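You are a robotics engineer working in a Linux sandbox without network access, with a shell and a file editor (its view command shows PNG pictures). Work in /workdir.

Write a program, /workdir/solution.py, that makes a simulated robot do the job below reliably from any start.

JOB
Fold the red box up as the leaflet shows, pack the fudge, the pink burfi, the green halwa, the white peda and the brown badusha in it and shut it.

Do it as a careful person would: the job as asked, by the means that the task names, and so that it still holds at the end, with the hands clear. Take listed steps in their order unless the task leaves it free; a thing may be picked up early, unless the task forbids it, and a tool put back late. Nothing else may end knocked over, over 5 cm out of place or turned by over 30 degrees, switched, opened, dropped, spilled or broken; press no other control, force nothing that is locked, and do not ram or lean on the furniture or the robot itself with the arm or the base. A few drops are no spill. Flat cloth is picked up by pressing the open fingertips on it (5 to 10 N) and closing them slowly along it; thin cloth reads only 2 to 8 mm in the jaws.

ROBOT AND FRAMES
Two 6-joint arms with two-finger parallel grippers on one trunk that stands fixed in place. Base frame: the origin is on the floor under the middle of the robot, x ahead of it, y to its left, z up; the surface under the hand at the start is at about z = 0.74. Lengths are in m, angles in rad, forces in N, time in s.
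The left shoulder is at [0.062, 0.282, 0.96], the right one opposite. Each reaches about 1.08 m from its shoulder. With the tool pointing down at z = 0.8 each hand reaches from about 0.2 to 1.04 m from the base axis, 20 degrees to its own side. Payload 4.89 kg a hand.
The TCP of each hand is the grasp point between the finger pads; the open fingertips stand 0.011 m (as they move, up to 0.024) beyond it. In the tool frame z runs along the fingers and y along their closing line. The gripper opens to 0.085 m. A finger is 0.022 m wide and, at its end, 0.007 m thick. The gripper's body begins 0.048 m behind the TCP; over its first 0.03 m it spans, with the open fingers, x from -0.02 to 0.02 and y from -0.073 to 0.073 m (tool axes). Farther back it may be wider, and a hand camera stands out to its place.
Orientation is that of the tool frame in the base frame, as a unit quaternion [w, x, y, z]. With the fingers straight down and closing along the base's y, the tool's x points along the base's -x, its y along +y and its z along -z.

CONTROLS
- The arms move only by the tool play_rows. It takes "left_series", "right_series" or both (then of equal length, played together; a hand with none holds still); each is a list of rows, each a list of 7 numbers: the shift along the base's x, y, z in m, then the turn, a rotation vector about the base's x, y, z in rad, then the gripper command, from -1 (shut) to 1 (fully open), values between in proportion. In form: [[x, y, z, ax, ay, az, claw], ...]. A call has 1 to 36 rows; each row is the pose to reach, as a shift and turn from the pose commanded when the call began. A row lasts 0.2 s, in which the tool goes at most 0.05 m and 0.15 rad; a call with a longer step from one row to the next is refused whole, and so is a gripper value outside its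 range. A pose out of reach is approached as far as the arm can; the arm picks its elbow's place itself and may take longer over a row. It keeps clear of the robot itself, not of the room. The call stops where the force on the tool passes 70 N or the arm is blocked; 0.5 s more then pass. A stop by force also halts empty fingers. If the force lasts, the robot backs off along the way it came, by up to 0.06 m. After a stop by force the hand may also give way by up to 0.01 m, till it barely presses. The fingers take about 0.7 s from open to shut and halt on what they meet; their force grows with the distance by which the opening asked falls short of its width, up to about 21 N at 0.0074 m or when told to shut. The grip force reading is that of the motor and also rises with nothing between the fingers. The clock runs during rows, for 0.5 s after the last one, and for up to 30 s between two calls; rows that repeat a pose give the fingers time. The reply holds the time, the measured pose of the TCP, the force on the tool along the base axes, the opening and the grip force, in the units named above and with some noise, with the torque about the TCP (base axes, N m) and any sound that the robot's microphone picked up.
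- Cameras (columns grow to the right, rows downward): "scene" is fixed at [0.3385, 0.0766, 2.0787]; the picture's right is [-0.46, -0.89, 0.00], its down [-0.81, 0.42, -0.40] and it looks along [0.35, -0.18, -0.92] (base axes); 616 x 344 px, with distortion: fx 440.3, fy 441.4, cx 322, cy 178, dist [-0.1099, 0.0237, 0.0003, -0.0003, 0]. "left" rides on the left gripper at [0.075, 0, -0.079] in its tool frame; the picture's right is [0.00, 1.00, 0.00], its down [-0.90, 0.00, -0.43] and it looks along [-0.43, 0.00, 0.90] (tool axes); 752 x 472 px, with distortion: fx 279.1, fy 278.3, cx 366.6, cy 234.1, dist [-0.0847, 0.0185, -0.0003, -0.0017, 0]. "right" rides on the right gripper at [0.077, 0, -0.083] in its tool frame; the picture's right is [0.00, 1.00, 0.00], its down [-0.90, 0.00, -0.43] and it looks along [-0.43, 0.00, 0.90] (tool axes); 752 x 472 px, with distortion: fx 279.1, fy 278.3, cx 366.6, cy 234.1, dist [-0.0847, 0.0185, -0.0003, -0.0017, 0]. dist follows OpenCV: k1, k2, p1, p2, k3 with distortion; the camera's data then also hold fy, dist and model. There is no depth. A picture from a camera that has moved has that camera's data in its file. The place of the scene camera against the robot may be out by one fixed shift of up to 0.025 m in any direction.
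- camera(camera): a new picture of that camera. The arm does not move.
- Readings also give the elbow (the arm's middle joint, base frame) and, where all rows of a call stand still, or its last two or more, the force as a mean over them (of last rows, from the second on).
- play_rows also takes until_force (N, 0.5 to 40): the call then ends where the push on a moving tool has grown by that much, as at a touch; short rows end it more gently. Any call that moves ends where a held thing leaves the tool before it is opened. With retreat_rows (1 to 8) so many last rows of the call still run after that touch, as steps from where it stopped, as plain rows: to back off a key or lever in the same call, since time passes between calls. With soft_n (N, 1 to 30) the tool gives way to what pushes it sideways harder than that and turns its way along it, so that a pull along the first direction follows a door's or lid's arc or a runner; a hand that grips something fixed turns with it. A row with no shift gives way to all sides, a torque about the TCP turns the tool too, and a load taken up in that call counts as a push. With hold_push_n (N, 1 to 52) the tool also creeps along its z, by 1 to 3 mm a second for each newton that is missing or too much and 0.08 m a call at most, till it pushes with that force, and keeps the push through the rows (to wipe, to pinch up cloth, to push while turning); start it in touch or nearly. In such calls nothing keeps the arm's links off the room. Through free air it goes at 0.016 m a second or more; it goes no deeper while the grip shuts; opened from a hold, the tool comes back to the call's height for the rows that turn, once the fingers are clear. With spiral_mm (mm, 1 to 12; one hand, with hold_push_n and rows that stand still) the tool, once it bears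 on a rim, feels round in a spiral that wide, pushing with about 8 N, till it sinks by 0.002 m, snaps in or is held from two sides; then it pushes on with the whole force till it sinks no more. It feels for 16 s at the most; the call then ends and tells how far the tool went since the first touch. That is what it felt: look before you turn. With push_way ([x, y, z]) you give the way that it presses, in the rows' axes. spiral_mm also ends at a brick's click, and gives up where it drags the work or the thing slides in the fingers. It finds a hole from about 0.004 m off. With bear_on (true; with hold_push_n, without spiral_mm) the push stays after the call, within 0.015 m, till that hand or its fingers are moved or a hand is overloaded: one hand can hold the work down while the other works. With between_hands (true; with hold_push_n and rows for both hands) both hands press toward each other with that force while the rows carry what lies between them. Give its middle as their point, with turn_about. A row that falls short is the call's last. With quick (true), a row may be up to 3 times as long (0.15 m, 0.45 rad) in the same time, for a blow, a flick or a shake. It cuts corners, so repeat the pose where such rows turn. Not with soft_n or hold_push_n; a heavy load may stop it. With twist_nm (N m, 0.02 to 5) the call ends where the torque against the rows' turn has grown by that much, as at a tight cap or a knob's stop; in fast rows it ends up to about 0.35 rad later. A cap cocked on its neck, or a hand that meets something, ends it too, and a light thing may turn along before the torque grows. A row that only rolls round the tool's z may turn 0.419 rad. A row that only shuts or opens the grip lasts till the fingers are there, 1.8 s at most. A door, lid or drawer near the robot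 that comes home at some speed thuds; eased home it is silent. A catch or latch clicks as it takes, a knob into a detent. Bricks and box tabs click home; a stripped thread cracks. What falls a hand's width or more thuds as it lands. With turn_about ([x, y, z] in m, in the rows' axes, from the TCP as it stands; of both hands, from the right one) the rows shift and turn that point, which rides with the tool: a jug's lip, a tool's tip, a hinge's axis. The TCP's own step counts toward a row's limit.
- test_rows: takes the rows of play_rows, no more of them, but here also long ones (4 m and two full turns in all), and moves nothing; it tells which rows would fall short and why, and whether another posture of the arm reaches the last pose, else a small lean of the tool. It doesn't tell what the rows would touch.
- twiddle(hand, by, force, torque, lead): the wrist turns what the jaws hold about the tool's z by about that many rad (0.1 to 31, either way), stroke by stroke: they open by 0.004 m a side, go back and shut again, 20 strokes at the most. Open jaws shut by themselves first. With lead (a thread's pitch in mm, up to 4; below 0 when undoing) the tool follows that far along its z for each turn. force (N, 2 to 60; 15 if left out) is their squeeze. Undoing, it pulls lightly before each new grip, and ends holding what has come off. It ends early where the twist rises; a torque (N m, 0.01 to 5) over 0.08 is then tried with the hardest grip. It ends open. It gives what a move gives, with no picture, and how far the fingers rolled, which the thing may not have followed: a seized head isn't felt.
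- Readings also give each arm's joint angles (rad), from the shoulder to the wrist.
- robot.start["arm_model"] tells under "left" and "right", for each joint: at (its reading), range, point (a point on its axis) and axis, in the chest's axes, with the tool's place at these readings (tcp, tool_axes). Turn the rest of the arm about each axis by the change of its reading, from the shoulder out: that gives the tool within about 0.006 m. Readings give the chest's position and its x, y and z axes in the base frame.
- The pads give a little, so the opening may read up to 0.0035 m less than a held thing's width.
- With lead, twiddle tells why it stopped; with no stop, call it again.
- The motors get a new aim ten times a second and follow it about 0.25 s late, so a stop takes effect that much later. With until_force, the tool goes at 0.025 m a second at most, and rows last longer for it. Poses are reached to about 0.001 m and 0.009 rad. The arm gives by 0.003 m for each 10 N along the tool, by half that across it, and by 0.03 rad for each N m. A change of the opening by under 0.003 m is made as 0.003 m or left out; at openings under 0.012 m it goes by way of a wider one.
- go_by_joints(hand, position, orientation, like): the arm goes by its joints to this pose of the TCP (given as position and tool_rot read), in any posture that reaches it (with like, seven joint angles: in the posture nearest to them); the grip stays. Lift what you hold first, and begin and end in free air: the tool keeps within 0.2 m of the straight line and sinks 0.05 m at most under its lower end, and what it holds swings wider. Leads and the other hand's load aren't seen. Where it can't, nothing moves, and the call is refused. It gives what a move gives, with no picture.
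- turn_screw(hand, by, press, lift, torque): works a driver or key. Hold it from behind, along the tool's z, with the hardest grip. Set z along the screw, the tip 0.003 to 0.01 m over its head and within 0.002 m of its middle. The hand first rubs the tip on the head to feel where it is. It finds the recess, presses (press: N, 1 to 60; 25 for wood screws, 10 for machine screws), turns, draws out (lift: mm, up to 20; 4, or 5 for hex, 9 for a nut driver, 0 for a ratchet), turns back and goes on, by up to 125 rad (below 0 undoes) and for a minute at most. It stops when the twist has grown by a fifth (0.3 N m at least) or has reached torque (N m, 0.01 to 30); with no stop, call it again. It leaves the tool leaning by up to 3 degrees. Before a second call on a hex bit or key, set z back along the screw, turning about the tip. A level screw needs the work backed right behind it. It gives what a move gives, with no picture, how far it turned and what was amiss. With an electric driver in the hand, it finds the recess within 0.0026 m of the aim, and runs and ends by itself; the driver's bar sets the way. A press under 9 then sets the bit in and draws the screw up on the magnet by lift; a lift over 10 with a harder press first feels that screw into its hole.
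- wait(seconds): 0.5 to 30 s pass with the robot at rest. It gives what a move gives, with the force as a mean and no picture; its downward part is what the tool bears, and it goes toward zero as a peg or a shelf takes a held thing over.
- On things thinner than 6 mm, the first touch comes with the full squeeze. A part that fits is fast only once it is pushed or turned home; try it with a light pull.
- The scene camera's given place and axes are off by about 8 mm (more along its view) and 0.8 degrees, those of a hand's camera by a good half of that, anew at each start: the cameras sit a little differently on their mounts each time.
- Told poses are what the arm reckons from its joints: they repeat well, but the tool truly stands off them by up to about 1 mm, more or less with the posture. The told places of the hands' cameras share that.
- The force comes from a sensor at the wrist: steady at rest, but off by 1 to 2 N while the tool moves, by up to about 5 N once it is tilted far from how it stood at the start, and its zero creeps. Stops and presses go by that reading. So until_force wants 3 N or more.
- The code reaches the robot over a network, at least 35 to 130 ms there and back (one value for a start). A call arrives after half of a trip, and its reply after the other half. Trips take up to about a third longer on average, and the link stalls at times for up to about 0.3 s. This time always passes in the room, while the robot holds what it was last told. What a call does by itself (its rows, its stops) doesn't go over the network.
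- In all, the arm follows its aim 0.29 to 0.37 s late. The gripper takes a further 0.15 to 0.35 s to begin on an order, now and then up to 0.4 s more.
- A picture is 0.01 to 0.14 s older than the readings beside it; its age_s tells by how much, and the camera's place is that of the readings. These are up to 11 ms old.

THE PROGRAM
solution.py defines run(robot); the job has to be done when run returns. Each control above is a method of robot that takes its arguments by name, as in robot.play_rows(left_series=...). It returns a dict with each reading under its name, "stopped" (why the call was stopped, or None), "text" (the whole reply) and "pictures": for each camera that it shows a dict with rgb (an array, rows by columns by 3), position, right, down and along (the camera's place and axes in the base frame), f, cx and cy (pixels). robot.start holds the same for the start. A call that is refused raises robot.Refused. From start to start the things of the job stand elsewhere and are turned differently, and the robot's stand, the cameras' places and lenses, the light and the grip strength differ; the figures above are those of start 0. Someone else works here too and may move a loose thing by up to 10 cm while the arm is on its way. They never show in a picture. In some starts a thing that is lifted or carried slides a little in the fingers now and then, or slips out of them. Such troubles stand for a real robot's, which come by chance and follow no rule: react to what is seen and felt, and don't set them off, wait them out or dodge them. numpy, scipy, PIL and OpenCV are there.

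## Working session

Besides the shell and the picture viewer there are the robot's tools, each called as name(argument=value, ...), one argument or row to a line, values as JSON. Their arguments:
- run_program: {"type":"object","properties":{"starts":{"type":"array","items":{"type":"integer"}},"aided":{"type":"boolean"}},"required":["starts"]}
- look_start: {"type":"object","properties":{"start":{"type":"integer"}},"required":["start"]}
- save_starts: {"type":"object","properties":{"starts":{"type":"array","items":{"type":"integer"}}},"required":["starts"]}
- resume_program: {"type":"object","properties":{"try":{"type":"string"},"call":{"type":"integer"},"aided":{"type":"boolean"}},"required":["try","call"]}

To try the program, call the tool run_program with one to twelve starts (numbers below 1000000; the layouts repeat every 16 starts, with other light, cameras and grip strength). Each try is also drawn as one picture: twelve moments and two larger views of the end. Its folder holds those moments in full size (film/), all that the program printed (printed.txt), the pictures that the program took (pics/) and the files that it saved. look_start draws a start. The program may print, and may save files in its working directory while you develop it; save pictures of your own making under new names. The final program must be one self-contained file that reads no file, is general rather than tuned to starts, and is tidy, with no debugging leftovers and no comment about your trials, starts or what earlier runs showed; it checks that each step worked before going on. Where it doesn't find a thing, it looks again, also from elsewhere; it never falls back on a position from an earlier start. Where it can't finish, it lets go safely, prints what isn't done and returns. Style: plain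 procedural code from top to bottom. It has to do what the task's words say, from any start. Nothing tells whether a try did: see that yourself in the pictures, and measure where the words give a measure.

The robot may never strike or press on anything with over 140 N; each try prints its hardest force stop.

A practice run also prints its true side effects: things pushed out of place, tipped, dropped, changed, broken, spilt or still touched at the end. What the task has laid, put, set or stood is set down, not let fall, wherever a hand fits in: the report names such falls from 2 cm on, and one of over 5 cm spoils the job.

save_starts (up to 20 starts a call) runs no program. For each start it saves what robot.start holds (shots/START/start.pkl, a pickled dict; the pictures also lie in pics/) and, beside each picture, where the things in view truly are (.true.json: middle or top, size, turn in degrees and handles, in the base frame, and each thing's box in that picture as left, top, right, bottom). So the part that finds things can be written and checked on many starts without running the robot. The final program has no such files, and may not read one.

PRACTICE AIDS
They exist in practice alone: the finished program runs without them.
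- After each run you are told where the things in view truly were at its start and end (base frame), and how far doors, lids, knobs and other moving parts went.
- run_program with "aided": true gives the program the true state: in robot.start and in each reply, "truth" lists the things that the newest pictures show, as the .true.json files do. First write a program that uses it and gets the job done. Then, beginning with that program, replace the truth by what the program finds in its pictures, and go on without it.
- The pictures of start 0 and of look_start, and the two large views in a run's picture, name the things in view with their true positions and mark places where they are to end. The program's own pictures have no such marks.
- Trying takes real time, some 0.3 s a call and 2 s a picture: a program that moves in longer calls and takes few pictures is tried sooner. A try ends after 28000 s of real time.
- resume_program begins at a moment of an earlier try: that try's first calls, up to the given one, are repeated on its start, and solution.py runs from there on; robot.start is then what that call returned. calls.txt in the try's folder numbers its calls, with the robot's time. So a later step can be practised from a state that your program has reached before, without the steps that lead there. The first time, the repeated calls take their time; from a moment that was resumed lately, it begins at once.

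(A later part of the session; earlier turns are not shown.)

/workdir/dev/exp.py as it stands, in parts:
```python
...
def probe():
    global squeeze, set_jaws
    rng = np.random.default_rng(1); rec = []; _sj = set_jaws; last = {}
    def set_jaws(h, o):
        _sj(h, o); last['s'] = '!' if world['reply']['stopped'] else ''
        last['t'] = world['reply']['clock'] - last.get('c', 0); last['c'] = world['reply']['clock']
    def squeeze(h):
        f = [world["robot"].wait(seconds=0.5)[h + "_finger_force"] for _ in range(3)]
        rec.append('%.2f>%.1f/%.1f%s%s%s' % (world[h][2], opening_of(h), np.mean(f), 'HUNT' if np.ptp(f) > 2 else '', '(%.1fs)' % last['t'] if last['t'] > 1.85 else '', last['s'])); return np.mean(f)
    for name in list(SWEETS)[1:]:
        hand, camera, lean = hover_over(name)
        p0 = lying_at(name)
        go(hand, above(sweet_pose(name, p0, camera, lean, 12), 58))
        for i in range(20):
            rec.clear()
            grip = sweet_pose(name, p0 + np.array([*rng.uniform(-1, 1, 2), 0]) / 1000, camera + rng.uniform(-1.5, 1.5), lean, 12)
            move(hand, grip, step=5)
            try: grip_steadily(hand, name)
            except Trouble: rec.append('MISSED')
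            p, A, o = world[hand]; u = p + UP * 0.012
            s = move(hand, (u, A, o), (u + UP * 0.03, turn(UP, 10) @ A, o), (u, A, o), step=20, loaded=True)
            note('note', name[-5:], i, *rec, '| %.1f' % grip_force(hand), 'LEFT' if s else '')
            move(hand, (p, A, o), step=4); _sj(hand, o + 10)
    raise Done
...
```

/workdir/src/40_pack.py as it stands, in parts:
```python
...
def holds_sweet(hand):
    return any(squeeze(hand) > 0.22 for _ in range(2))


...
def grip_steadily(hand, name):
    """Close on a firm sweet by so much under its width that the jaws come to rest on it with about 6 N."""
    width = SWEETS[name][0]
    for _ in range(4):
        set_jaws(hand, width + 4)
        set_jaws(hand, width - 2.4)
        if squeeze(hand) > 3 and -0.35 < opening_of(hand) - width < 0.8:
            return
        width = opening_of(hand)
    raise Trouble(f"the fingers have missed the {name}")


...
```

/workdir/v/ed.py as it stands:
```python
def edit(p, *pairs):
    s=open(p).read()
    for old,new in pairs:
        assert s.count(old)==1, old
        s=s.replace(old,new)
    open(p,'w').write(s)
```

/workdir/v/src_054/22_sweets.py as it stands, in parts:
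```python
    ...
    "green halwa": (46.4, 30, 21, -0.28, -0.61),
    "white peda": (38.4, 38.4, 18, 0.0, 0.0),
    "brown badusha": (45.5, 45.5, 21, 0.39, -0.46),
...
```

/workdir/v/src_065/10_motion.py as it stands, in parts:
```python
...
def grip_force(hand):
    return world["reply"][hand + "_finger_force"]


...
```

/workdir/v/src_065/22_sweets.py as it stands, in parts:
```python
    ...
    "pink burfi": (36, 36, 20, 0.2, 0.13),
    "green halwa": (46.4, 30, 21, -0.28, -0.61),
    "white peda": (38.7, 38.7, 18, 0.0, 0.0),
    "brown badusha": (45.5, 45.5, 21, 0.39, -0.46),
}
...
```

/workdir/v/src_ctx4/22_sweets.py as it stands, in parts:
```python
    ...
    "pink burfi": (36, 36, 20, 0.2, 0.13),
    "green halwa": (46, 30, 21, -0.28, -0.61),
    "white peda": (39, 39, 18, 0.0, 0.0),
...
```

```bash
cd /workdir && python3 - <<'EOF'
import glob,re,numpy as np,collections
for r in sorted(glob.glob('runs/071_start*')):
    D=collections.defaultdict(list)
    for l in open(r+'/log.txt'):
        if l.startswith('note'):
            w=l.split(); m=re.findall(r'>([\d.]+)/([\d.]+)',l); D[w[1]].append((float(m[-1][0]),float(m[-1][1]),float(l.split('|')[1].split()[0])))
            if len(m)>1 or re.search('HUNT|LEFT|MISS|s\)|!',l): print('   ',l.strip())
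        elif '!!' in l: print(l.strip())
    for k,v in D.items(): v=np.array(v); print(r[-7:],k,len(v),v.min(0),v.max(0))
EOF
```

```text
    note halwa 0 44.00>46.0/4.4 43.60>46.0/6.3 | 6.3
    note halwa 1 44.00>46.0/8.5 43.60>46.0/6.9 | 6.8
    note halwa 3 44.00>46.0/6.7(2.1s) 43.60>46.0/6.5 | 6.2
    note halwa 4 44.00>46.0/6.5(2.0s) 43.60>46.0/6.5 | 6.2
    note halwa 6 44.00>46.0/6.6 43.60>46.0/6.3 | 6.8
    note halwa 7 44.00>46.0/8.8 43.60>46.0/6.4 | 6.6
    note halwa 10 44.00>46.0/8.6 43.60>46.0/6.7 | 6.9
    note halwa 11 44.00>46.0/8.5 43.60>46.0/7.0 | 6.5
    note halwa 12 44.00>46.0/7.1(2.0s) 43.60>46.0/6.3 | 6.2
    note halwa 13 44.00>46.0/6.7(2.1s) 43.60>46.0/6.5 | 6.6
    note halwa 15 44.00>46.0/8.7 43.60>46.0/6.6 | 6.6
    note halwa 16 44.00>46.0/6.7(2.2s) 43.60>46.0/6.3 | 6.5
    note halwa 18 44.00>46.0/6.8(2.1s) 43.60>46.0/6.5 | 6.0
    note halwa 19 44.00>46.0/6.7(1.9s) 43.60>46.0/6.5 | 6.5
start19 burfi 20 [36.   6.1  5.9] [36.   8.8  8.8]
start19 halwa 20 [46.   6.3  6. ] [46.4  8.8  9.1]
start19 peda 20 [38.4  6.1  5.3] [38.8  7.   6.8]
start19 dusha 20 [45.2  5.9  5.3] [45.6  6.9  6.8]
    note halwa 0 44.00>46.0/5.0 43.60>46.0/7.3 | 6.9
    note halwa 1 44.00>46.0/8.2(1.9s) 43.60>46.0/7.9 | 7.8
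    note halwa 3 44.00>46.0/8.2(2.0s) 43.60>46.0/7.9 | 7.5
    note halwa 4 44.00>46.0/8.2(2.1s) 43.60>46.0/8.0 | 8.1
    note halwa 5 44.00>46.0/8.2(1.9s) 43.60>46.0/7.9 | 8.1
    note halwa 6 44.00>46.0/8.0(2.0s) 43.60>46.0/7.8 | 7.7
    note halwa 9 44.00>46.0/8.1(2.0s) 43.60>46.0/8.1 | 7.6
    note halwa 10 44.00>46.0/8.3(2.1s) 43.60>46.0/8.1 | 7.8
    note halwa 11 44.00>46.0/8.3(2.2s) 43.60>46.0/7.9 | 7.9
    note halwa 12 44.00>46.0/8.0(2.1s) 43.60>46.0/8.2 | 8.2
    note halwa 13 44.00>46.0/8.0 43.60>46.0/7.9 | 7.9
    note halwa 15 44.00>46.0/7.7(2.0s) 43.60>46.0/7.7 | 7.6
    note halwa 16 44.00>46.0/8.3(2.0s) 43.60>46.0/7.9 | 7.9
    note halwa 17 44.00>46.0/8.2(2.1s) 43.60>46.0/7.8 | 7.8
    note halwa 18 44.00>46.0/8.2(1.9s) 43.60>46.0/7.7 | 7.7
    note halwa 19 44.00>46.0/8.0(2.0s) 43.60>46.0/7.8 | 8.3
    note  peda 13 36.30>38.2/7.6 35.80>38.2/11.2 | 10.7
    note  peda 15 36.30>38.2/10.9 35.80>38.2/11.0 | 11.5
    note  peda 16 36.30>38.2/10.5 35.80>38.2/11.2 | 10.9
    note  peda 17 36.30>38.2/10.7 35.80>38.2/11.1 | 10.6
start24 burfi 20 [35.9  7.   7. ] [35.9  8.1  8. ]
start24 halwa 20 [46.   7.3  6.9] [46.4 10.7 10.8]
start24 peda 20 [38.2  7.   7.3] [38.6 11.2 11.5]
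start24 dusha 20 [46.   7.4  7.2] [46.   8.4  8.4]
    note halwa 1 44.00>46.1/8.9(2.1s) | 8.5
    note halwa 2 44.00>46.1/9.0(1.9s) | 8.9
    note halwa 3 44.00>46.1/8.6(1.9s) | 8.7
    note halwa 4 44.00>46.1/8.9(2.1s) | 8.8
    note halwa 5 44.00>46.1/9.2(2.0s) | 9.2
    note halwa 6 44.00>46.1/9.3(2.2s) | 9.0
    note halwa 8 44.00>46.1/8.7(2.0s) | 8.7
    note halwa 9 44.00>46.1/8.8(2.2s) | 8.6
    note halwa 10 44.00>46.1/9.0(2.0s) | 8.9
    note halwa 11 44.00>46.1/9.0(2.4s) | 8.8
    note halwa 12 44.00>46.1/8.9(2.0s) | 9.1
    note halwa 13 44.00>46.1/9.3(1.9s) | 9.1
    note halwa 16 44.00>46.1/8.8(2.0s) | 8.6
    note halwa 17 44.00>46.1/9.1(2.1s) | 9.2
    note halwa 18 44.00>46.1/8.8(2.1s) | 9.0
    note halwa 19 44.00>46.1/9.1(2.0s) | 9.0
!! TROUBLE the right hand did not get to its place (out of reach)
    note halwa 2 44.00>46.1/8.7(2.0s) | 8.6
    note halwa 3 44.00>46.1/8.9(2.1s) | 9.4
    note halwa 4 44.00>46.1/8.7(2.2s) | 9.1
    note halwa 5 44.00>46.1/9.3(1.9s) | 9.4
    note halwa 6 44.00>46.1/9.1(2.1s) | 8.9
    note halwa 8 44.00>46.1/9.0(2.0s) | 8.9
    note halwa 10 44.00>46.1/8.9(2.2s) | 9.3
    note halwa 11 44.00>46.1/9.1(2.0s) | 9.8
    note halwa 12 44.00>46.1/9.2(1.9s) | 8.9
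    note halwa 13 44.00>46.1/8.8(1.9s) | 8.7
    note halwa 15 44.00>46.1/9.0(1.9s) | 8.3
    note halwa 16 44.00>46.1/9.1(2.2s) | 8.5
    note halwa 17 44.00>46.4/8.9(2.3s) | 8.8
    note halwa 18 44.00>46.1/9.0(2.0s) | 8.9
    note halwa 19 44.00>46.1/8.6(2.2s) | 8.8
!! TROUBLE the right hand did not get to its place (out of reach)
    note halwa 2 44.00>46.1/9.0(2.0s) | 8.6
    note halwa 3 44.00>46.1/8.9(2.0s) | 9.4
    note halwa 4 44.00>46.1/8.8(2.1s) | 9.5
    note halwa 5 44.00>46.1/8.9(1.9s) | 9.5
    note halwa 6 44.00>46.1/8.6(2.0s) | 8.9
    note halwa 7 44.00>46.1/8.8(2.0s) | 9.2
    note halwa 8 44.00>46.1/9.2(1.9s) | 9.1
    note halwa 9 44.00>46.1/9.3(2.2s) | 8.8
    note halwa 10 44.00>46.1/9.2(2.0s) | 8.5
    note halwa 11 44.00>46.1/8.7(2.0s) | 8.5
    note halwa 12 44.00>46.1/8.9(2.2s) | 9.4
    note halwa 13 44.00>46.1/8.9(2.1s) | 8.4
    note halwa 15 44.00>46.1/8.9(2.0s) | 8.8
    note halwa 16 44.00>46.1/9.0(2.0s) | 9.0
    note halwa 17 44.00>46.1/8.7(1.9s) | 8.9
    note halwa 19 44.00>46.1/9.1(2.1s) | 8.8
!! TROUBLE the right hand did not get to its place (out of reach)
    note halwa 2 44.00>46.1/9.1(2.1s) | 8.9
    note halwa 3 44.00>46.1/9.0(2.0s) | 9.0
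    note halwa 4 44.00>46.1/8.8(2.0s) | 8.7
    note halwa 6 44.00>46.1/8.6(2.0s) | 8.6
    note halwa 9 44.00>46.1/8.7(2.1s) | 8.7
    note halwa 10 44.00>46.1/8.7(2.0s) | 8.8
    note halwa 11 44.00>46.1/8.9(2.0s) | 9.2
    note halwa 12 44.00>46.1/8.8(2.0s) | 8.8
    note halwa 13 44.00>46.1/9.2(1.9s) | 9.3
    note halwa 14 44.00>46.4/9.0(2.3s) | 9.4
    note halwa 15 44.00>46.1/8.8(1.9s) | 8.6
    note halwa 16 44.00>46.1/8.8(2.3s) | 9.2
    note halwa 17 44.00>46.1/9.0(2.2s) | 9.5
    note halwa 18 44.00>46.1/8.9(2.0s) | 9.3
    note halwa 19 44.00>46.1/9.0(2.1s) | 8.7
!! FAILED the right hand did not get to its place (out of reach)
!! TROUBLE the right hand did not get to its place (out of reach)
start44 burfi 80 [35.8  7.7  7.6] [36.5 10.9 10.7]
start44 halwa 80 [46.1  5.6  5.6] [46.4 12.1 11.9]<stdin>:7: SyntaxWarning: invalid escape sequence '\)'
```

```bash
cd /workdir && cat > /tmp/e.py <<'EOF'
exec(open('/workdir/v/ed.py').read())
edit('/workdir/src/22_sweets.py',('(46.4, 30, 21,','(46, 30, 21,'),('(38.7, 38.7, 18,','(38.4, 38.4, 18,'),('(45.5, 45.5, 21,','(45.4, 45.4, 21,'))
edit('/workdir/src/40_pack.py',
('''that the jaws come to rest on it with about 6 N."""''','''that the jaws come to rest on it with about 8 N."""'''),
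('''    return any(squeeze(hand) > 0.22 for _ in range(2))
''','''    return grip_force(hand) > 3 or any(squeeze(hand) > 0.22 for _ in range(2))
'''))
edit('/workdir/src/30_fold.py',
('''        except Trouble:
            if not tries_left:
                raise
''','''        except Trouble as trouble:
            if not tries_left:
                raise
            print(f"Trying again, since {trouble}.")
'''))
EOF
python3 /tmp/e.py; printf '\nLAST = 99\ndef patch(): pass\n' > dev/exp.py; ./mk.sh final; sed -n '140,$p' src/30_fold.py; cat src/50_shut.py
```

```text
1490 solution.py
    move(hand, shifted(hand, way * (length * (1 - cos(top)) + 20)), step=8)


def over_fold(name, hinge, out, length, axes, end):
    """Sweep a raised flap over with the narrow side of the fingers, so far that it springs back to upright."""
    hinge, way = np.array([*hinge, 1.5]), heading(out)
    travel("right", tips_at(hinge + way * (length + 20) + UP * 4, axes), 65)
    if world["bends"][name] < 30:
        world["bends"][name] = 20.0
        if not feel("right", -way, length * 0.3 + 9, 3):
            raise Trouble(f"the {name} did not come up")
        hinge = hinge + way * ((tips("right") - hinge) @ way - 11 - length * cos(20))
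    route = []
    for angle in np.arange(20, 90, 7):
        across = length * cos(angle) + 11 - np.interp(angle, [20, 60], [2.0, -1.0])
        route.append(hinge + way * across + UP * max(1.5, length * sin(angle) - np.interp(angle, [20, 50], [15, 10])))
    for angle in np.linspace(90, end, 11):
        radius = length - 9
        corner = way * (radius * cos(angle) + 6.5 * sin(angle)) + UP * (radius * sin(angle) - 6.5 * cos(angle))
        route.append(hinge + corner + way * 6 - UP * 5)
    work("right", *[tips_at(point, axes) for point in route], step=8)
    back = route[:-12:-2] + [route[-11] + way * 25]
    move("right", *[tips_at(point, axes) for point in back], tips_at(back[-1] + UP * 40, axes), step=12)


def fold_side(side):
    name = SIDES[side] + " side"
    slide_blank()
    hold("left", (-50, 0), attitude(-90, 35, 200))
    if world["bends"][name] < 12:
        raise_edge("right", (10, 76.5 * side), 90 * side, 51, attitude(0))
    over_fold(name, (55, 76.5 * side), 90 * side, 51, attitude(-90), 158)
    world["bends"].update({f"{SIDES[side]} {end} ear": -13.0 for end in ENDS.values()})
    expect(name, 72.0, 58)


def fold_ear(end, side):
    """Sweep the ear at this end (-1 front, 1 back) of this side (-1 near, 1 far) round into the box."""
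    slide_blank()
    if end > 0:
        hold("left", (-50, 0), attitude(-90, 35, 200))
    else:
        hold("left", (-170, -45 * side), attitude(-90, 25, 195), 35)
    hinge, axes = np.array([78.5 * end, 76.5 * side, 20.0]), attitude(-90 if end > 0 else 0)
    route = [hinge + 40 * np.array([end * cos(angle), -side * sin(angle), 0]) for angle in np.linspace(-85, 145, 17)]
    travel("right", tips_at(route[0], axes), 85)
    work("right", *[tips_at(point, axes) for point in route], step=10)
    back = route[-2:7:-2]
    move("right", *[tips_at(point, axes) for point in back], tips_at(back[-1] + UP * 55, axes), step=15)
    expect(f"{SIDES[side]} {ENDS[end]} ear", 78.0, 55)


def rolling_axes(lean, back=24.0):
    """The left hand over the front wall: its jaws lie across the wall, and it leans by `lean` to the front."""
    return turn(box_axes()[:, 1], -lean) @ attitude(-90, back, -90)


def rolling_pose(wall, top, inner, lean, slack, lever=31.0):
    """The pose in which one finger bears on the inner wall, when the front wall, the wall top and the inner wall
    have risen by these angles from the table. The other finger stands `slack` mm outside the front wall."""
    def forward(angle):
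        return np.array([-cos(angle), 0, sin(angle)])

    hinge = np.array([-81.9, 0, 1.5])
    creases = np.cumsum([hinge + 50.9 * forward(wall), 6.9 * forward(top)], axis=0)
    normal, outward, across, shank = forward(inner - 90), forward(wall - 90), forward(180 - lean), forward(90 - lean)
    corners = [across * a + shank * b for a, b in ((0, 0), (6.5, 0), (13, 6.5))]
    pad = creases[1] + lever * forward(inner) + normal * (1.5 - min(normal @ corner for corner in corners))
    snug = max(*((pad - creases) @ across + 2), ((pad - hinge) @ outward - 2) / (across @ outward))
    opening = 0.0 if slack < 0 else float(np.clip(snug + slack, 0, 48))
    axes = rolling_axes(lean)
    return tips_at(pad - across * opening / 2 + UP * tip_drop(rolling_axes(0)), axes, opening)


def staged(stages):
    stages = np.array(stages, float)
    return [rolling_pose(*[np.interp(at, range(len(stages)), column) for column in stages.T])
            for at in np.arange(0, len(stages) - 0.9, 0.5)]


def raise_front():
    """Lift the inner wall off the table, and push the front wall up by it so that its crease takes a set."""
    slide_blank()
    if not world["holding"] or world["holding"][0] == "left":
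        let_go()
        travel("left", tips_at([-215, 0, 110], rolling_axes(0)))
    hold("right", (50, 15), attitude(0, 15, 0), 40)
    if world["bends"]["inner wall"] < 12:
        raise_edge("left", (-137, 0), 180, 51.5, rolling_axes(0), 56)
    go("left", shifted("left", [-20, 0, 0]), tips_at([-215, 0, 10], rolling_axes(30)))
    route = staged([(6, 14, 60, 30, SHUT), (25, 36, 88, 28, SHUT), (50, 61, 113, 25, SHUT), (72, 83, 135, 20, SHUT),
                    (82, 93, 145, 20, SHUT)])
    work("left", tips_at([-187, 0, 9], rolling_axes(30)), *route, step=6)
    work("left", *route[-3:1:-2], step=8)
    go("left", shifted("left", [-25, 0, 0]), rolling_pose(40, 42, 68, 30, 30))
    let_go()
    world["bends"]["inner wall"] = 26.0
    expect("front wall", 41.0, 22)


def roll_front():
    """Stand the front wall up, roll the inner wall over the ears and pinch it down.

    The open right hand presses on both back ears meanwhile, which pulls the sides upright and holds the box.
    """
    slide_blank(30)
    reach_for("right", tips_at([84, 0, 70], attitude(0), FULL_OPEN))
    if not feel("right", -UP, 32, 7):
        raise Trouble("no back ears under the holding hand")
    bear_down("right", 18)
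    world["bends"].update({"near side": 90.0, "far side": 90.0})
    check_hold("right", (84, 0))
    route = staged([(40, 42, 68, 30, 30), (55, 65, 112, 30, 25), (75, 86, 140, 30, 20), (89, 101, 160, 30, 16),
                    (91, 104, 180, 30, 7), (91, 104, 195, 27, 2), (91, 105, 212, 20, 0), (90, 110, 232, 10, 0),
                    (90, 140, 252, 4, 0), (90, 180, 270, 0, 0)])
    if np.linalg.norm(world["left"][0] - route[0][0]) > 0.015:
        travel("left", (route[0][0] - box_axes()[:, 0] * 0.04, *route[0][1:]), 125)
    world["heard"] = ""
    work("left", *route, step=3, swing=2.5)
    set_jaws("left", 0)
    if tips("left")[2] > 41:
        raise Trouble("the inner wall did not roll over")
    set_jaws("left", 15)
    work("left", tips_at([-78.5, -4, 11], rolling_axes(0), 15), step=4)
    set_jaws("left", 0)
    if not 7 < opening_of("left") < 13 or tips("left")[2] > 25:
        raise Trouble("the inner wall does not go down")
    world["pinching"] = True
    rolled = {"front wall": 90.0, "wall top": 84.0, "inner wall": 96.0, "near front ear": 90.0, "far front ear": 90.0}
    world["bends"].update(rolled)
    world["locked"].extend(rolled)
    let_up("right", 65)
    world["holding"] = None


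def click_front():
    """Press the wall's top down beside the pinching hand, and loosen the pinch, till both tabs click home."""
    pinch_front()
    look()
    for v, newtons in ((45, 25), (55, 32), (32, 40)):
        if world["heard"].count("click") >= 2:
            break
        travel("right", tips_at([tips("left")[0] - 0.3, v, 68], attitude(0, 30, 20)))
        if not feel("right", -UP, 16):
            raise Trouble("no wall top under the pressing hand")
        bear_down("right", newtons)
        for opening in (14, 0, 40):
            set_jaws("left", opening)
        let_up("right", 65)
        set_jaws("left", 0)
    if "click" not in world["heard"]:
        raise Trouble("the inner wall's tabs did not click home")


def pinch_front():
    """Take hold of the finished front wall with the left hand, above any sweets behind it, unless it holds it."""
    if not world["pinching"]:
        let_go()
        park("right")
        reach_for("left", tips_at([-78.5, 0, 36 if world["laden"] else 14], rolling_axes(0), 30))
        set_jaws("left", 0)
        world["pinching"] = True
        look()
    if not 7 < opening_of("left") < 13 or abs(tips("left")[0] + 78.5) > 6:
        raise Trouble("the left hand has missed the front wall")


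BOX = [(-85, 85, 80), (85, 330, 115)]


def drag_box():
    """Draw the box to its working place by its front wall, unless it stands there."""
    for _ in range(3):
        if apart(world["box"], world["place"]) < 20:
            return
        pinch_front()
        route = [follow(world["left"], world["box"], box) for box in way_round(world["place"], BOX)]
        work("left", *route, step=12, swing=2)
        world["box"] = world["place"]
        look()
        if world["laden"]:
            seat_front()
    raise Trouble("the box does not come to its working place")


def bring_over():
    """Bring the box to where the left hand reaches its lid, and can pack it."""
    duties = [("left", tips_at([165, 0, 110], attitude(-90, 25, 220))),
              ("left", tips_at([0, 45, 70], attitude(-90, 20, -90))),
              ("right", tips_at([240, 135, 110], attitude(-90, 12, 0))),
              ("right", tips_at([46, 75, 75], attitude(0)))]
    note_tray(overlook(u=200))
    world["place"] = best_place(duties, [(-115, 85, 110), (85, 360, 145)], np.arange(0.145, 0.08, -0.01), -0.05)
    drag_box()


def hold_lid():
    drag_box()
    if not world["holding"]:
        park("right")
    lean = 20 if spare_reach("left", tips_at([165, 0, 110], attitude(-90, 20, 220))) > 0.025 else 27
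    hold("left", (165, 0), attitude(-90, lean, 220))


def fold_wing(side):
    name = SIDES[side] + " wing"
    hold_lid()
    if world["bends"][name] < 12:
        raise_edge("right", (235, 72 * side), 90 * side, 42.5, attitude(0, 10, 0))
    over_fold(name, (240, 72 * side), 90 * side, 42, attitude(-90, 12, 0), 178)
    expect(name, 91.0, 82)


def fold_flap():
    """The flap is bent only half way: its spring against the front wall is what keeps the lid shut."""
    hold_lid()
    if world["bends"]["flap"] < 12:
        raise_edge("right", (285, 0), 0, 42.5, attitude(-90))
    over_fold("flap", (285, 0), 0, 42.5, attitude(0), 100)
    expect("flap", 52.0, 38)


def crimp_ear(side):
    """Squeeze a back ear against its side, so that it no longer springs out over the back wall."""
    def jaws(u, outer, opening, z=20):
        return tips_at([u, side * (outer - max(opening, 10) / 2), z], attitude(0), opening)

    drag_box()
    pinch_front()
    route = [jaws(85, 84, 50), jaws(68, 84, 42), jaws(56, 81.5, 30), jaws(48, 79.5, 16)]
    travel("right", jaws(112, 84, 50), 75)
    work("right", *route, *[jaws(46, 79.5, 0)] * 2, step=5)
    squeezed = 5.5 < opening_of("right") < 12
    work("right", *route[::-1], jaws(100, 84, 50), jaws(100, 84, 50, 75), step=8)
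    if not squeezed:
        raise Trouble(f"the right hand has missed the {SIDES[side]} back ear")
    world["bends"][SIDES[side] + " back ear"] = 93.0


def swung(pose, hinge, angle):
    pivot, spin = on_box(hinge), turn(box_axes()[:, 1], -angle)
    return pivot + spin @ (pose[0] - pivot), spin @ pose[1], pose[2]


def raise_back_wall():
    """Swing the lid up by its near wing till the back wall stands against the ears, so that its crease takes a set."""
    drag_box()
    pinch_front()
    axes = attitude(0, 48, 0)
    grip = tips_at([215, -72, 18], axes, 30)
    travel("right", (grip[0] - axes[:, 2] * 0.05, axes, 30), 80)
    go("right", grip)
    set_jaws("right", 0)
    if not 1.5 < opening_of("right") < 5:
        raise Trouble("the right hand has missed the lid's wing")
    route = [(swung(world["right"], [81.9, 0, 1.5], angle)[0], attitude(0, 48 - min(angle, 0.7 * angle + 4), 0), 0.0)
             for angle in range(5, 91, 5)]
    work("right", *route, step=12)
    work("right", *route[-2:9:-1], step=12)
    set_jaws("right", 30)
    park("right")
    world["bends"].update({"back wall": 33.0, "lid": 1.0})
    let_go()
    look("back wall", "lid")
    if world["bends"]["back wall"] < 20:
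        raise Trouble("the back wall did not come up")


def seat_front():
    """Press the front wall's top level again, which rides up a little each time that the wall is pinched."""
    let_go()
    reach_for("left", tips_at([-77, 0, 66], rolling_axes(0, 15)), 80)
    if not feel("left", -UP, 14):
        raise Trouble("no wall top under the pressing hand")
    bear_down("left", 44)
    let_up("left", 35)


# ---------------------------------------------------------------- shutting

LID_HINGE = np.array([85.5, 0.0, 52.3])


def sweep_lid():
    """Push the back wall up and the lid two thirds over, against the left hand in front of the box."""
    reach_for("left", tips_at([-90, 0, 25], rolling_axes(50, 15)), 90)
    route = [tips_at(ray(angle) * 204.5 + [93, 0, -16.5], attitude(0)) for angle in range(15, 91, 5)]
    for angle in range(10, 61, 5):
        axes, normal = attitude(0, np.interp(angle, [10, 55], [0, 40]), 0), ray(angle)
        touch = [81.9, 0, 52.4] + ray(90 + angle) * np.interp(angle, [10, 60], [135, 80]) + normal * 1.5
        route.append(tips_at(touch + normal * tip_drop(axes, box_axes() @ normal), axes))
    travel("right", tips_at([325, 0, 40], attitude(0)), 200)
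    work("right", *route[:19], step=10)
    if move("right", *route[19:], step=5, until_force=12):
        raise Trouble("the lid's wings do not go into the box")
    world["bends"].update({"back wall": 90.0, "lid": 58.0})


def corner_pose(lid, flap, clear=0.0):
    """The left hand with one pad on the lid and one on its flap, when the lid points at the elevation `lid`
    and the flap is bent by `flap`."""
    crease = LID_HINGE + 152 * ray(lid)
    on_lid = crease - 30 * ray(lid) + 1.5 * ray(lid - 90)
    on_flap = crease + 22 * ray(lid + flap) + 1.5 * ray(lid + flap - 90)
    span = on_lid - on_flap
    axes = rolling_axes(np.degrees(np.arctan2(span[2], span[0])), 15)
    middle = (on_lid + on_flap) / 2 + UP * (tip_drop(rolling_axes(0, 15)) + clear)
    return tips_at(middle, axes, float(np.linalg.norm(span)))


def tuck_flap():
    """Take the lid over with the left hand, bend its flap in behind the front wall and press it home.

    The right hand stands behind the back wall meanwhile, so that the box can't give way.
    """
    go("left", shifted("left", [-45, 0, 0]), shifted("left", [-45, 0, 120]), corner_pose(150, 50, 30))
    look("lid")
    work("left", corner_pose(150, 50, 30), corner_pose(150, 50), corner_pose(154, 55), step=6)
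    axes = attitude(0, 25, 0)
    stop = np.array([86.2 + tip_drop(axes, box_axes()[:, 0]), 0, 34])
    go("right", shifted("right", [40, 0, 15]), tips_at(stop + [25, 0, 50], axes), tips_at(stop + [25, 0, 0], axes))
    work("right", tips_at(stop, axes), step=4)
    stages = (155, 65), (156, 75), (157, 85), (158, 95), (159, 103), (163, 103), (167, 103)
    work("left", *[corner_pose(lid, flap) for lid, flap in stages], step=2)
    on_lid = LID_HINGE + 122 * ray(167) + 1.5 * ray(77)
    route = [tips_at(on_lid - 20 * ray(lean) + UP * 1.7, rolling_axes(lean, 15), 40) for lean in (25, 15, 5, -3)]
    work("left", *route, step=5)
    feel("left", -UP, 32, 9)
    home = tips("left")[2] < 62
    let_up("left", 70)
    go("right", shifted("right", [30, 0, 0]), shifted("right", [30, 0, 100]))
    if not home:
        raise Trouble("the lid's flap did not go in behind the front wall")


def shut_lid():
    drag_box()
    let_go()
    park("right")
    sweep_lid()
    tuck_flap()
    world["bends"].update({"back wall": 88.0, "lid": 92.0, "flap": 87.0})
    stand_back()
    look("back wall", "lid")
    if world["bends"]["back wall"] + world["bends"]["lid"] < 172:
        raise Trouble("the lid does not stay shut")
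```

```bash
cd /workdir && awk 'length>120' solution.py; python3 -m pyflakes solution.py 2>&1 | head; grep -nE "open\(|pickle|truth|start [0-9]|debug" solution.py; md5sum solution.py; rm -rf v/src_072; cp -r src v/src_072
```

```text
python3.13: No module named pyflakes
d27133f79ee424f2dbe953525628e4b1  solution.py
```

run_program(
  starts=[56,57,58,59,60,61,62,63,64,65,66,67],
)

```text
start 56: the program ran to its end; ended at 908 s after 547 calls; force stops 0; side effects: none; picture: runs/072_start56/film.png
truly, at the start (base frame, m): red box middle [0.656, -0.122, 0.741], turned 161.0 degrees; fudge middle [0.68, 0.396, 0.755], turned -152.0 degrees; red box inside top [0.656, -0.123, 0.743], turned 161.0 degrees; pink burfi middle [0.709, 0.347, 0.754], turned -159.0 degrees; green halwa middle [0.727, 0.294, 0.754], turned -153.0 degrees; white peda middle [0.755, 0.246, 0.753], turned -155.0 degrees; brown badusha middle [0.773, 0.192, 0.754], turned -155.0 degrees; red box right side middle [0.56, -0.088, 0.741], turned to -0.0 degrees (shut 90.0, open 0.0); red box right front ear middle [0.596, 0.014, 0.741], turned to -0.0 degrees (shut 90.0, open 0.0); red box right back ear middle [0.525, -0.189, 0.741], turned to 0.0 degrees (shut 90.0, open 0.0); red box front wall middle [0.692, -0.02, 0.741], turned to -0.0 degrees (shut 90.0, open 0.0); red box wall top middle [0.702, 0.007, 0.741], turned to -0.0 degrees (shut 90.0, open 0.0); red box back wall middle [0.621, -0.223, 0.741], turned to -0.0 degrees (shut 90.0, open 0.0); red box inner wall middle [0.711, 0.034, 0.741], turned to 0.0 degrees (shut 90.0, open 0.0); red box left side middle [0.753, -0.156, 0.741], turned to -0.0 degrees (shut 90.0, open 0.0); red box right lid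 wing middle [0.499, -0.292, 0.741], turned to 0.0 degrees (shut 90.0, open 0.0)
truly, at the end (base frame, m): red box middle [0.637, -0.047, 0.741], turned -179.0 degrees; red box inside top [0.637, -0.049, 0.743], turned -179.0 degrees; red box left back ear middle [0.686, -0.125, 0.767], turned to 89.5 degrees (shut 90.0, open 0.0); red box wall top middle [0.635, 0.031, 0.792], turned to 92.5 degrees (shut 90.0, open 0.0); red box back wall middle [0.638, -0.13, 0.767], turned to 87.6 degrees (shut 90.0, open 0.0); steel sweet tray middle [0.73, 0.294, 0.745], turned -155.0 degrees; red box lid middle [0.637, -0.054, 0.79], turned to 94.2 degrees (shut 90.0, open 0.0); red box front wall middle [0.635, 0.035, 0.767], turned to 89.4 degrees (shut 90.0, open 0.0); red box left lid wing middle [0.709, -0.051, 0.77], turned to 89.4 degrees (shut 90.0, open 0.0); red box inner wall middle [0.636, 0.028, 0.767], turned to 86.7 degrees (shut 90.0, open 0.0); red box lid flap middle [0.636, 0.023, 0.767], turned to 85.5 degrees (shut 90.0, open 0.0); red box left side middle [0.713, -0.046, 0.767], turned to 89.7 degrees (shut 90.0, open 0.0); red box right lid wing middle [0.565, -0.053, 0.77], turned to 89.6 degrees (shut 90.0, open 0.0)
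truly, parts that move: red box right side turns from 90 (shut) to 0 (open) degrees: -0 at the start, -0 to 148.4 on the way, 90 at the end; red box right front ear turns from 90 (shut) to 0 (open) degrees: -0 at the start, -30 to 154.6 on the way, 89.6 at the end; red box right back ear turns from 90 (shut) to 0 (open) degrees: 0 at the start, -30 to 172 on the way, 89.5 at the end; red box front wall turns from 90 (shut) to 0 (open) degrees: -0 at the start, -0.2 to 90.7 on the way, 89.4 at the end; red box wall top turns from 90 (shut) to 0 (open) degrees: -0 at the start, -0.1 to 93.9 on the way, 92.5 at the end; red box back wall turns from 90 (shut) to 0 (open) degrees: -0 at the start, -0.4 to 90.5 on the way, 87.6 at the end; red box inner wall turns from 90 (shut) to 0 (open) degrees: 0 at the start, 0 to 131.8 on the way, 86.7 at the end; red box left side turns from 90 (shut) to 0 (open) degrees: -0 at the start, -0 to 146 on the way, 89.7 at the end
The box is folded, packed and shut.

start 57: the program ran to its end; ended at 901 s after 570 calls; force stops 1, the hardest at 70 N; side effects: none; picture: runs/072_start57/film.png
truly, at the start (base frame, m): red box middle [0.671, -0.302, 0.741], turned 148.0 degrees; fudge middle [0.781, 0.204, 0.755], turned -123.0 degrees; red box inside top [0.671, -0.303, 0.743], turned 148.0 degrees; pink burfi middle [0.83, 0.176, 0.754], turned -130.0 degrees; green halwa middle [0.872, 0.138, 0.754], turned -124.0 degrees; white peda middle [0.921, 0.111, 0.753], turned -126.0 degrees; brown badusha middle [0.963, 0.073, 0.754], turned -126.0 degrees; red box right side middle [0.585, -0.247, 0.741], turned to -0.0 degrees (shut 90.0, open 0.0); red box right back ear middle [0.528, -0.337, 0.741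], turned to 0.0 degrees (shut 90.0, open 0.0); red box right front ear middle [0.643, -0.156, 0.741], turned to -0.0 degrees (shut 90.0, open 0.0); red box back wall middle [0.614, -0.392, 0.741], turned to -0.0 degrees (shut 90.0, open 0.0); red box front wall middle [0.729, -0.211, 0.741], turned to -0.0 degrees (shut 90.0, open 0.0); red box wall top middle [0.745, -0.187, 0.741], turned to -0.0 degrees (shut 90.0, open 0.0); red box inner wall middle [0.76, -0.163, 0.741], turned to 0.0 degrees (shut 90.0, open 0.0); red box left side middle [0.758, -0.357, 0.741], turned to -0.0 degrees (shut 90.0, open 0.0); red box right lid wing middle [0.48, -0.432, 0.741], turned to 0.0 degrees (shut 90.0, open 0.0)
truly, at the end (base frame, m): red box inside top [0.655, -0.049, 0.743], turned 175.0 degrees; red box wall top middle [0.662, 0.031, 0.792], turned to 92.5 degrees (shut 90.0, open 0.0); steel sweet tray middle [0.875, 0.14, 0.745], turned -126.0 degrees; red box back wall middle [0.648, -0.13, 0.767], turned to 87.6 degrees (shut 90.0, open 0.0); red box front wall middle [0.662, 0.034, 0.767], turned to 89.4 degrees (shut 90.0, open 0.0); red box inner wall middle [0.661, 0.027, 0.767], turned to 86.7 degrees (shut 90.0, open 0.0); red box lid middle [0.655, -0.054, 0.79], turned to 94.5 degrees (shut 90.0, open 0.0); red box lid flap middle [0.661, 0.022, 0.766], turned to 85.2 degrees (shut 90.0, open 0.0); red box left lid wing middle [0.727, -0.058, 0.77], turned to 89.2 degrees (shut 90.0, open 0.0); red box left side middle [0.732, -0.054, 0.767], turned to 89.7 degrees (shut 90.0, open 0.0); leaflet middle [1.068, -0.271, 0.873], turned -90.0 degrees; red box right lid wing middle [0.583, -0.046, 0.77], turned to 89.0 degrees (shut 90.0, open 0.0)
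truly, parts that move: red box right side turns from 90 (shut) to 0 (open) degrees: -0 at the start, -0 to 149.2 on the way, 89.7 at the end; red box right back ear turns from 90 (shut) to 0 (open) degrees: 0 at the start, -33.6 to 172 on the way, 89.5 at the end; red box right front ear turns from 90 (shut) to 0 (open) degrees: -0 at the start, -33.7 to 156.5 on the way, 89.6 at the end; red box back wall turns from 90 (shut) to 0 (open) degrees: -0 at the start, -1 to 90.5 on the way, 87.6 at the end; red box front wall turns from 90 (shut) to 0 (open) degrees: -0 at the start, -0.1 to 90.7 on the way, 89.4 at the end; red box wall top turns from 90 (shut) to 0 (open) degrees: -0 at the start, -0.1 to 93.9 on the way, 92.5 at the end; red box inner wall turns from 90 (shut) to 0 (open) degrees: 0 at the start, 0 to 133.6 on the way, 86.7 at the end; red box left side turns from 90 (shut) to 0 (open) degrees: -0 at the start, -0 to 145.9 on the way, 89.7 at the end
Trying again, since the right hand was blocked.
The box is folded, packed and shut.

start 58: the program ran to its end; ended at 890 s after 550 calls; force stops 0; side effects: none; picture: runs/072_start58/film.png
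truly, at the start (base frame, m): red box middle [0.822, -0.221, 0.741], turned -162.0 degrees; fudge middle [1.013, 0.158, 0.755], turned 110.0 degrees; red box inside top [0.822, -0.223, 0.743], turned -162.0 degrees; pink burfi middle [0.961, 0.136, 0.754], turned 103.0 degrees; green halwa middle [0.906, 0.125, 0.754], turned 109.0 degrees; white peda middle [0.854, 0.102, 0.753], turned 107.0 degrees; brown badusha middle [0.799, 0.091, 0.754], turned 107.0 degrees; red box right front ear middle [0.692, -0.149, 0.741], turned to -0.0 degrees (shut 90.0, open 0.0); red box right side middle [0.725, -0.252, 0.741], turned to -0.0 degrees (shut 90.0, open 0.0); red box front wall middle [0.789, -0.119, 0.741], turned to -0.0 degrees (shut 90.0, open 0.0); red box wall top middle [0.781, -0.091, 0.741], turned to -0.0 degrees (shut 90.0, open 0.0); red box right back ear middle [0.757, -0.354, 0.741], turned to 0.0 degrees (shut 90.0, open 0.0); red box inner wall middle [0.772, -0.064, 0.741], turned to 0.0 degrees (shut 90.0, open 0.0); red box back wall middle [0.854, -0.323, 0.741], turned to -0.0 degrees (shut 90.0, open 0.0); red box left front ear middle [0.886, -0.088, 0.741], turned to -0.0 degrees (shut 90.0, open 0.0); red box right lid wing middle [0.799, -0.451, 0.741], turned to 0.0 degrees (shut 90.0, open 0.0)
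truly, at the end (base frame, m): red box middle [0.738, -0.077, 0.741], turned -176.0 degrees; red box inside top [0.739, -0.079, 0.743], turned -176.0 degrees; red box back wall middle [0.744, -0.16, 0.767], turned to 87.6 degrees (shut 90.0, open 0.0); red box wall top middle [0.733, 0.001, 0.792], turned to 92.4 degrees (shut 90.0, open 0.0); red box lid middle [0.739, -0.084, 0.79], turned to 94.2 degrees (shut 90.0, open 0.0); steel sweet tray middle [0.906, 0.122, 0.745], turned 107.0 degrees; red box front wall middle [0.733, 0.005, 0.767], turned to 89.5 degrees (shut 90.0, open 0.0); red box inner wall middle [0.733, -0.003, 0.767], turned to 86.8 degrees (shut 90.0, open 0.0); red box lid flap middle [0.734, -0.007, 0.767], turned to 85.5 degrees (shut 90.0, open 0.0); red box right lid wing middle [0.667, -0.087, 0.77], turned to 89.4 degrees (shut 90.0, open 0.0); red box left lid wing middle [0.811, -0.077, 0.77], turned to 89.4 degrees (shut 90.0, open 0.0); red box right side middle [0.662, -0.082, 0.767], turned to 89.7 degrees (shut 90.0, open 0.0); red box right front ear middle [0.686, -0.002, 0.767], turned to 89.6 degrees (shut 90.0, open 0.0); red box left side middle [0.815, -0.072, 0.767], turned to 89.7 degrees (shut 90.0, open 0.0)
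truly, parts that move: red box right front ear turns from 90 (shut) to 0 (open) degrees: -0 at the start, -27.8 to 154.8 on the way, 89.6 at the end; red box right side turns from 90 (shut) to 0 (open) degrees: -0 at the start, -0 to 147.5 on the way, 89.7 at the end; red box front wall turns from 90 (shut) to 0 (open) degrees: -0 at the start, -0.1 to 90.7 on the way, 89.5 at the end; red box wall top turns from 90 (shut) to 0 (open) degrees: -0 at the start, -0.1 to 93.7 on the way, 92.4 at the end; red box right back ear turns from 90 (shut) to 0 (open) degrees: 0 at the start, -27.8 to 172 on the way, 89.5 at the end; red box inner wall turns from 90 (shut) to 0 (open) degrees: 0 at the start, 0 to 132.3 on the way, 86.8 at the end; red box back wall turns from 90 (shut) to 0 (open) degrees: -0 at the start, -1.2 to 90.5 on the way, 87.6 at the end; red box left front ear turns from 90 (shut) to 0 (open) degrees: -0 at the start, -22.3 to 155.4 on the way, 89.6 at the end
The box is folded, packed and shut.

start 59: the program ran to its end; ended at 865 s after 556 calls; force stops 0; side effects: none; picture: runs/072_start59/film.png
truly, at the start (base frame, m): red box middle [0.704, -0.08, 0.741], turned -147.0 degrees; fudge middle [0.701, 0.334, 0.755], turned -105.0 degrees; red box inside top [0.705, -0.081, 0.743], turned -147.0 degrees; pink burfi middle [0.757, 0.323, 0.754], turned -112.0 degrees; green halwa middle [0.808, 0.299, 0.754], turned -106.0 degrees; white peda middle [0.863, 0.288, 0.753], turned -108.0 degrees; brown badusha middle [0.914, 0.265, 0.754], turned -108.0 degrees; red box right side middle [0.619, -0.135, 0.741], turned to -0.0 degrees (shut 90.0, open 0.0); red box right front ear middle [0.56, -0.045, 0.741],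 turned to -0.0 degrees (shut 90.0, open 0.0); red box right back ear middle [0.677, -0.225, 0.741], turned to 0.0 degrees (shut 90.0, open 0.0); red box front wall middle [0.646, 0.01, 0.741], turned to -0.0 degrees (shut 90.0, open 0.0); red box wall top middle [0.63, 0.034, 0.741], turned to -0.0 degrees (shut 90.0, open 0.0); red box back wall middle [0.763, -0.17, 0.741], turned to -0.0 degrees (shut 90.0, open 0.0); red box inner wall middle [0.615, 0.058, 0.741], turned to 0.0 degrees (shut 90.0, open 0.0); red box right lid wing middle [0.743, -0.308, 0.741], turned to 0.0 degrees (shut 90.0, open 0.0); steel sweet tray middle [0.81, 0.302, 0.745], turned -108.0 degrees
truly, at the end (base frame, m): red box middle [0.631, -0.048, 0.741], turned -178.0 degrees; red box inside top [0.631, -0.05, 0.743], turned -178.0 degrees; red box back wall middle [0.634, -0.13, 0.767], turned to 87.6 degrees (shut 90.0, open 0.0); red box wall top middle [0.628, 0.031, 0.792], turned to 92.5 degrees (shut 90.0, open 0.0); steel sweet tray middle [0.81, 0.302, 0.745], turned -108.0 degrees; red box lid middle [0.631, -0.055, 0.79], turned to 94.3 degrees (shut 90.0, open 0.0); red box front wall middle [0.628, 0.034, 0.767], turned to 89.4 degrees (shut 90.0, open 0.0); red box left lid wing middle [0.704, -0.05, 0.77], turned to 88.8 degrees (shut 90.0, open 0.0); red box inner wall middle [0.628, 0.027, 0.767], turned to 86.7 degrees (shut 90.0, open 0.0); red box lid flap middle [0.628, 0.022, 0.766], turned to 85.5 degrees (shut 90.0, open 0.0); red box left side middle [0.708, -0.045, 0.767], turned to 89.7 degrees (shut 90.0, open 0.0); red box right lid wing middle [0.559, -0.055, 0.77], turned to 88.9 degrees (shut 90.0, open 0.0)
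truly, parts that move: red box right side turns from 90 (shut) to 0 (open) degrees: -0 at the start, -0 to 148.2 on the way, 89.7 at the end; red box right front ear turns from 90 (shut) to 0 (open) degrees: -0 at the start, -28.9 to 154.6 on the way, 89.6 at the end; red box right back ear turns from 90 (shut) to 0 (open) degrees: 0 at the start, -28.8 to 172 on the way, 89.5 at the end; red box front wall turns from 90 (shut) to 0 (open) degrees: -0 at the start, -0.1 to 90.7 on the way, 89.4 at the end; red box wall top turns from 90 (shut) to 0 (open) degrees: -0 at the start, -0.2 to 93.9 on the way, 92.5 at the end; red box back wall turns from 90 (shut) to 0 (open) degrees: -0 at the start, -0.9 to 90.5 on the way, 87.6 at the end; red box inner wall turns from 90 (shut) to 0 (open) degrees: 0 at the start, 0 to 131.4 on the way, 86.7 at the end; red box right lid wing turns from 90 (shut) to 0 (open) degrees: 0 at the start, 0 to 172 on the way, 88.9 at the end
The box is folded, packed and shut.

start 60: the program ran to its end; ended at 855 s after 537 calls; force stops 0; side effects: none; picture: runs/072_start60/film.png
truly, at the start (base frame, m): red box middle [0.823, -0.153, 0.741], turned -160.0 degrees; fudge middle [0.887, 0.328, 0.755], turned 151.0 degrees; red box inside top [0.823, -0.154, 0.743], turned -160.0 degrees; pink burfi middle [0.863, 0.277, 0.754], turned 144.0 degrees; green halwa middle [0.829, 0.233, 0.754], turned 150.0 degrees; white peda middle [0.804, 0.182, 0.753], turned 148.0 degrees; brown badusha middle [0.77, 0.137, 0.754], turned 148.0 degrees; red box right front ear middle [0.69, -0.087, 0.741], turned to -0.0 degrees (shut 90.0, open 0.0); red box right side middle [0.727, -0.188, 0.741], turned to -0.0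 degrees (shut 90.0, open 0.0); red box front wall middle [0.786, -0.052, 0.741], turned to -0.0 degrees (shut 90.0, open 0.0); red box wall top middle [0.776, -0.025, 0.741], turned to -0.0 degrees (shut 90.0, open 0.0); red box inner wall middle [0.766, 0.002, 0.741], turned to 0.0 degrees (shut 90.0, open 0.0); steel sweet tray middle [0.831, 0.23, 0.745], turned 148.0 degrees; red box right back ear middle [0.764, -0.288, 0.741], turned to 0.0 degrees (shut 90.0, open 0.0); red box back wall middle [0.86, -0.253, 0.741], turned to -0.0 degrees (shut 90.0, open 0.0); red box left front ear middle [0.881, -0.017, 0.741], turned to -0.0 degrees (shut 90.0, open 0.0)
truly, at the end (base frame, m): red box middle [0.799, -0.043, 0.741], turned -179.0 degrees; red box inside top [0.799, -0.044, 0.743], turned -179.0 degrees; red box wall top middle [0.798, 0.036, 0.793], turned to 90.4 degrees (shut 90.0, open 0.0); red box front wall middle [0.798, 0.039, 0.767], turned to 89.4 degrees (shut 90.0, open 0.0); red box inner wall middle [0.798, 0.032, 0.767], turned to 88.8 degrees (shut 90.0, open 0.0); red box lid flap middle [0.798, 0.027, 0.767], turned to 85.6 degrees (shut 90.0, open 0.0); red box right back ear middle [0.752, -0.122, 0.767], turned to 89.5 degrees (shut 90.0, open 0.0); steel sweet tray middle [0.831, 0.23, 0.745], turned 148.0 degrees; red box back wall middle [0.8, -0.125, 0.767], turned to 87.6 degrees (shut 90.0, open 0.0); red box lid middle [0.799, -0.05, 0.79], turned to 94.1 degrees (shut 90.0, open 0.0); red box right lid wing middle [0.726, -0.048, 0.77], turned to 88.9 degrees (shut 90.0, open 0.0); red box left side middle [0.875, -0.042, 0.767], turned to 89.5 degrees (shut 90.0, open 0.0); red box right side middle [0.722, -0.043, 0.767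], turned to 89.9 degrees (shut 90.0, open 0.0)
truly, parts that move: red box right front ear turns from 90 (shut) to 0 (open) degrees: -0 at the start, -26.7 to 154.4 on the way, 89.6 at the end; red box right side turns from 90 (shut) to 0 (open) degrees: -0 at the start, -0 to 147.2 on the way, 89.9 at the end; red box front wall turns from 90 (shut) to 0 (open) degrees: -0 at the start, -0.1 to 90.7 on the way, 89.4 at the end; red box wall top turns from 90 (shut) to 0 (open) degrees: -0 at the start, -0.1 to 91.5 on the way, 90.4 at the end; red box inner wall turns from 90 (shut) to 0 (open) degrees: 0 at the start, 0 to 133.6 on the way, 88.8 at the end; red box right back ear turns from 90 (shut) to 0 (open) degrees: 0 at the start, -26.6 to 172 on the way, 89.5 at the end; red box back wall turns from 90 (shut) to 0 (open) degrees: -0 at the start, -1.2 to 90.5 on the way, 87.6 at the end; red box left front ear turns from 90 (shut) to 0 (open) degrees: -0 at the start, -22.4 to 153.6 on the way, 89.6 at the end
The box is folded, packed and shut.

start 61: the program ran to its end; ended at 829 s after 519 calls; force stops 0; side effects: none; picture: runs/072_start61/film.png
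truly, at the start (base frame, m): red box middle [0.688, -0.304, 0.741], turned 158.0 degrees; fudge middle [0.905, 0.14, 0.755], turned 126.0 degrees; red box inside top [0.687, -0.306, 0.743], turned 158.0 degrees; pink burfi middle [0.861, 0.105, 0.754], turned 119.0 degrees; green halwa middle [0.81, 0.08, 0.754], turned 125.0 degrees; white peda middle [0.767, 0.044, 0.753], turned 123.0 degrees; brown badusha middle [0.716, 0.019, 0.754], turned 123.0 degrees; red box right side middle [0.593, -0.265, 0.741], turned to -0.0 degrees (shut 90.0, open 0.0); red box right front ear middle [0.634, -0.166, 0.741], turned to -0.0 degrees (shut 90.0, open 0.0); red box right back ear middle [0.553, -0.364, 0.741], turned to 0.0 degrees (shut 90.0, open 0.0); red box front wall middle [0.729, -0.205, 0.741], turned to -0.0 degrees (shut 90.0, open 0.0); red box wall top middle [0.74, -0.178, 0.741], turned to -0.0 degrees (shut 90.0, open 0.0); red box back wall middle [0.647, -0.403, 0.741], turned to -0.0 degrees (shut 90.0, open 0.0); red box inner wall middle [0.751, -0.152, 0.741], turned to -0.0 degrees (shut 90.0, open 0.0); red box right lid wing middle [0.522, -0.465, 0.741], turned to 0.0 degrees (shut 90.0, open 0.0); red box left side middle [0.782, -0.343, 0.741], turned to -0.0 degrees (shut 90.0, open 0.0)
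truly, at the end (base frame, m): red box inside top [0.701, -0.137, 0.743], turned 175.0 degrees; red box lid middle [0.7, -0.143, 0.79], turned to 94.3 degrees (shut 90.0, open 0.0); red box back wall middle [0.694, -0.218, 0.767], turned to 87.6 degrees (shut 90.0, open 0.0); red box left lid wing middle [0.773, -0.147, 0.77], turned to 88.6 degrees (shut 90.0, open 0.0); red box left side middle [0.777, -0.142, 0.767], turned to 89.7 degrees (shut 90.0, open 0.0); steel sweet tray middle [0.811, 0.078, 0.745], turned 123.0 degrees; red box right lid wing middle [0.629, -0.134, 0.77], turned to 88.8 degrees (shut 90.0, open 0.0); red box wall top middle [0.708, -0.057, 0.792], turned to 92.5 degrees (shut 90.0, open 0.0); red box right side middle [0.625, -0.129, 0.767], turned to 89.8 degrees (shut 90.0, open 0.0); red box lid flap middle [0.707, -0.066, 0.766], turned to 85.4 degrees (shut 90.0, open 0.0); red box inner wall middle [0.708, -0.061, 0.767], turned to 86.7 degrees (shut 90.0, open 0.0); red box front wall middle [0.708, -0.054, 0.767], turned to 89.4 degrees (shut 90.0, open 0.0)
truly, parts that move: red box right side turns from 90 (shut) to 0 (open) degrees: -0 at the start, -0 to 147.6 on the way, 89.8 at the end; red box right front ear turns from 90 (shut) to 0 (open) degrees: -0 at the start, -27.8 to 154.4 on the way, 89.6 at the end; red box right back ear turns from 90 (shut) to 0 (open) degrees: 0 at the start, -27.7 to 172 on the way, 89.5 at the end; red box front wall turns from 90 (shut) to 0 (open) degrees: -0 at the start, -0.1 to 90.7 on the way, 89.4 at the end; red box wall top turns from 90 (shut) to 0 (open) degrees: -0 at the start, -0.2 to 93.9 on the way, 92.5 at the end; red box back wall turns from 90 (shut) to 0 (open) degrees: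 -0 at the start, -0.6 to 90.5 on the way, 87.6 at the end; red box inner wall turns from 90 (shut) to 0 (open) degrees: -0 at the start, -0 to 132.3 on the way, 86.7 at the end; red box right lid wing turns from 90 (shut) to 0 (open) degrees: 0 at the start, 0 to 172 on the way, 88.8 at the end
The box is folded, packed and shut.

start 62: the program ran to its end; ended at 855 s after 536 calls; force stops 0; side effects: none; picture: runs/072_start62/film.png
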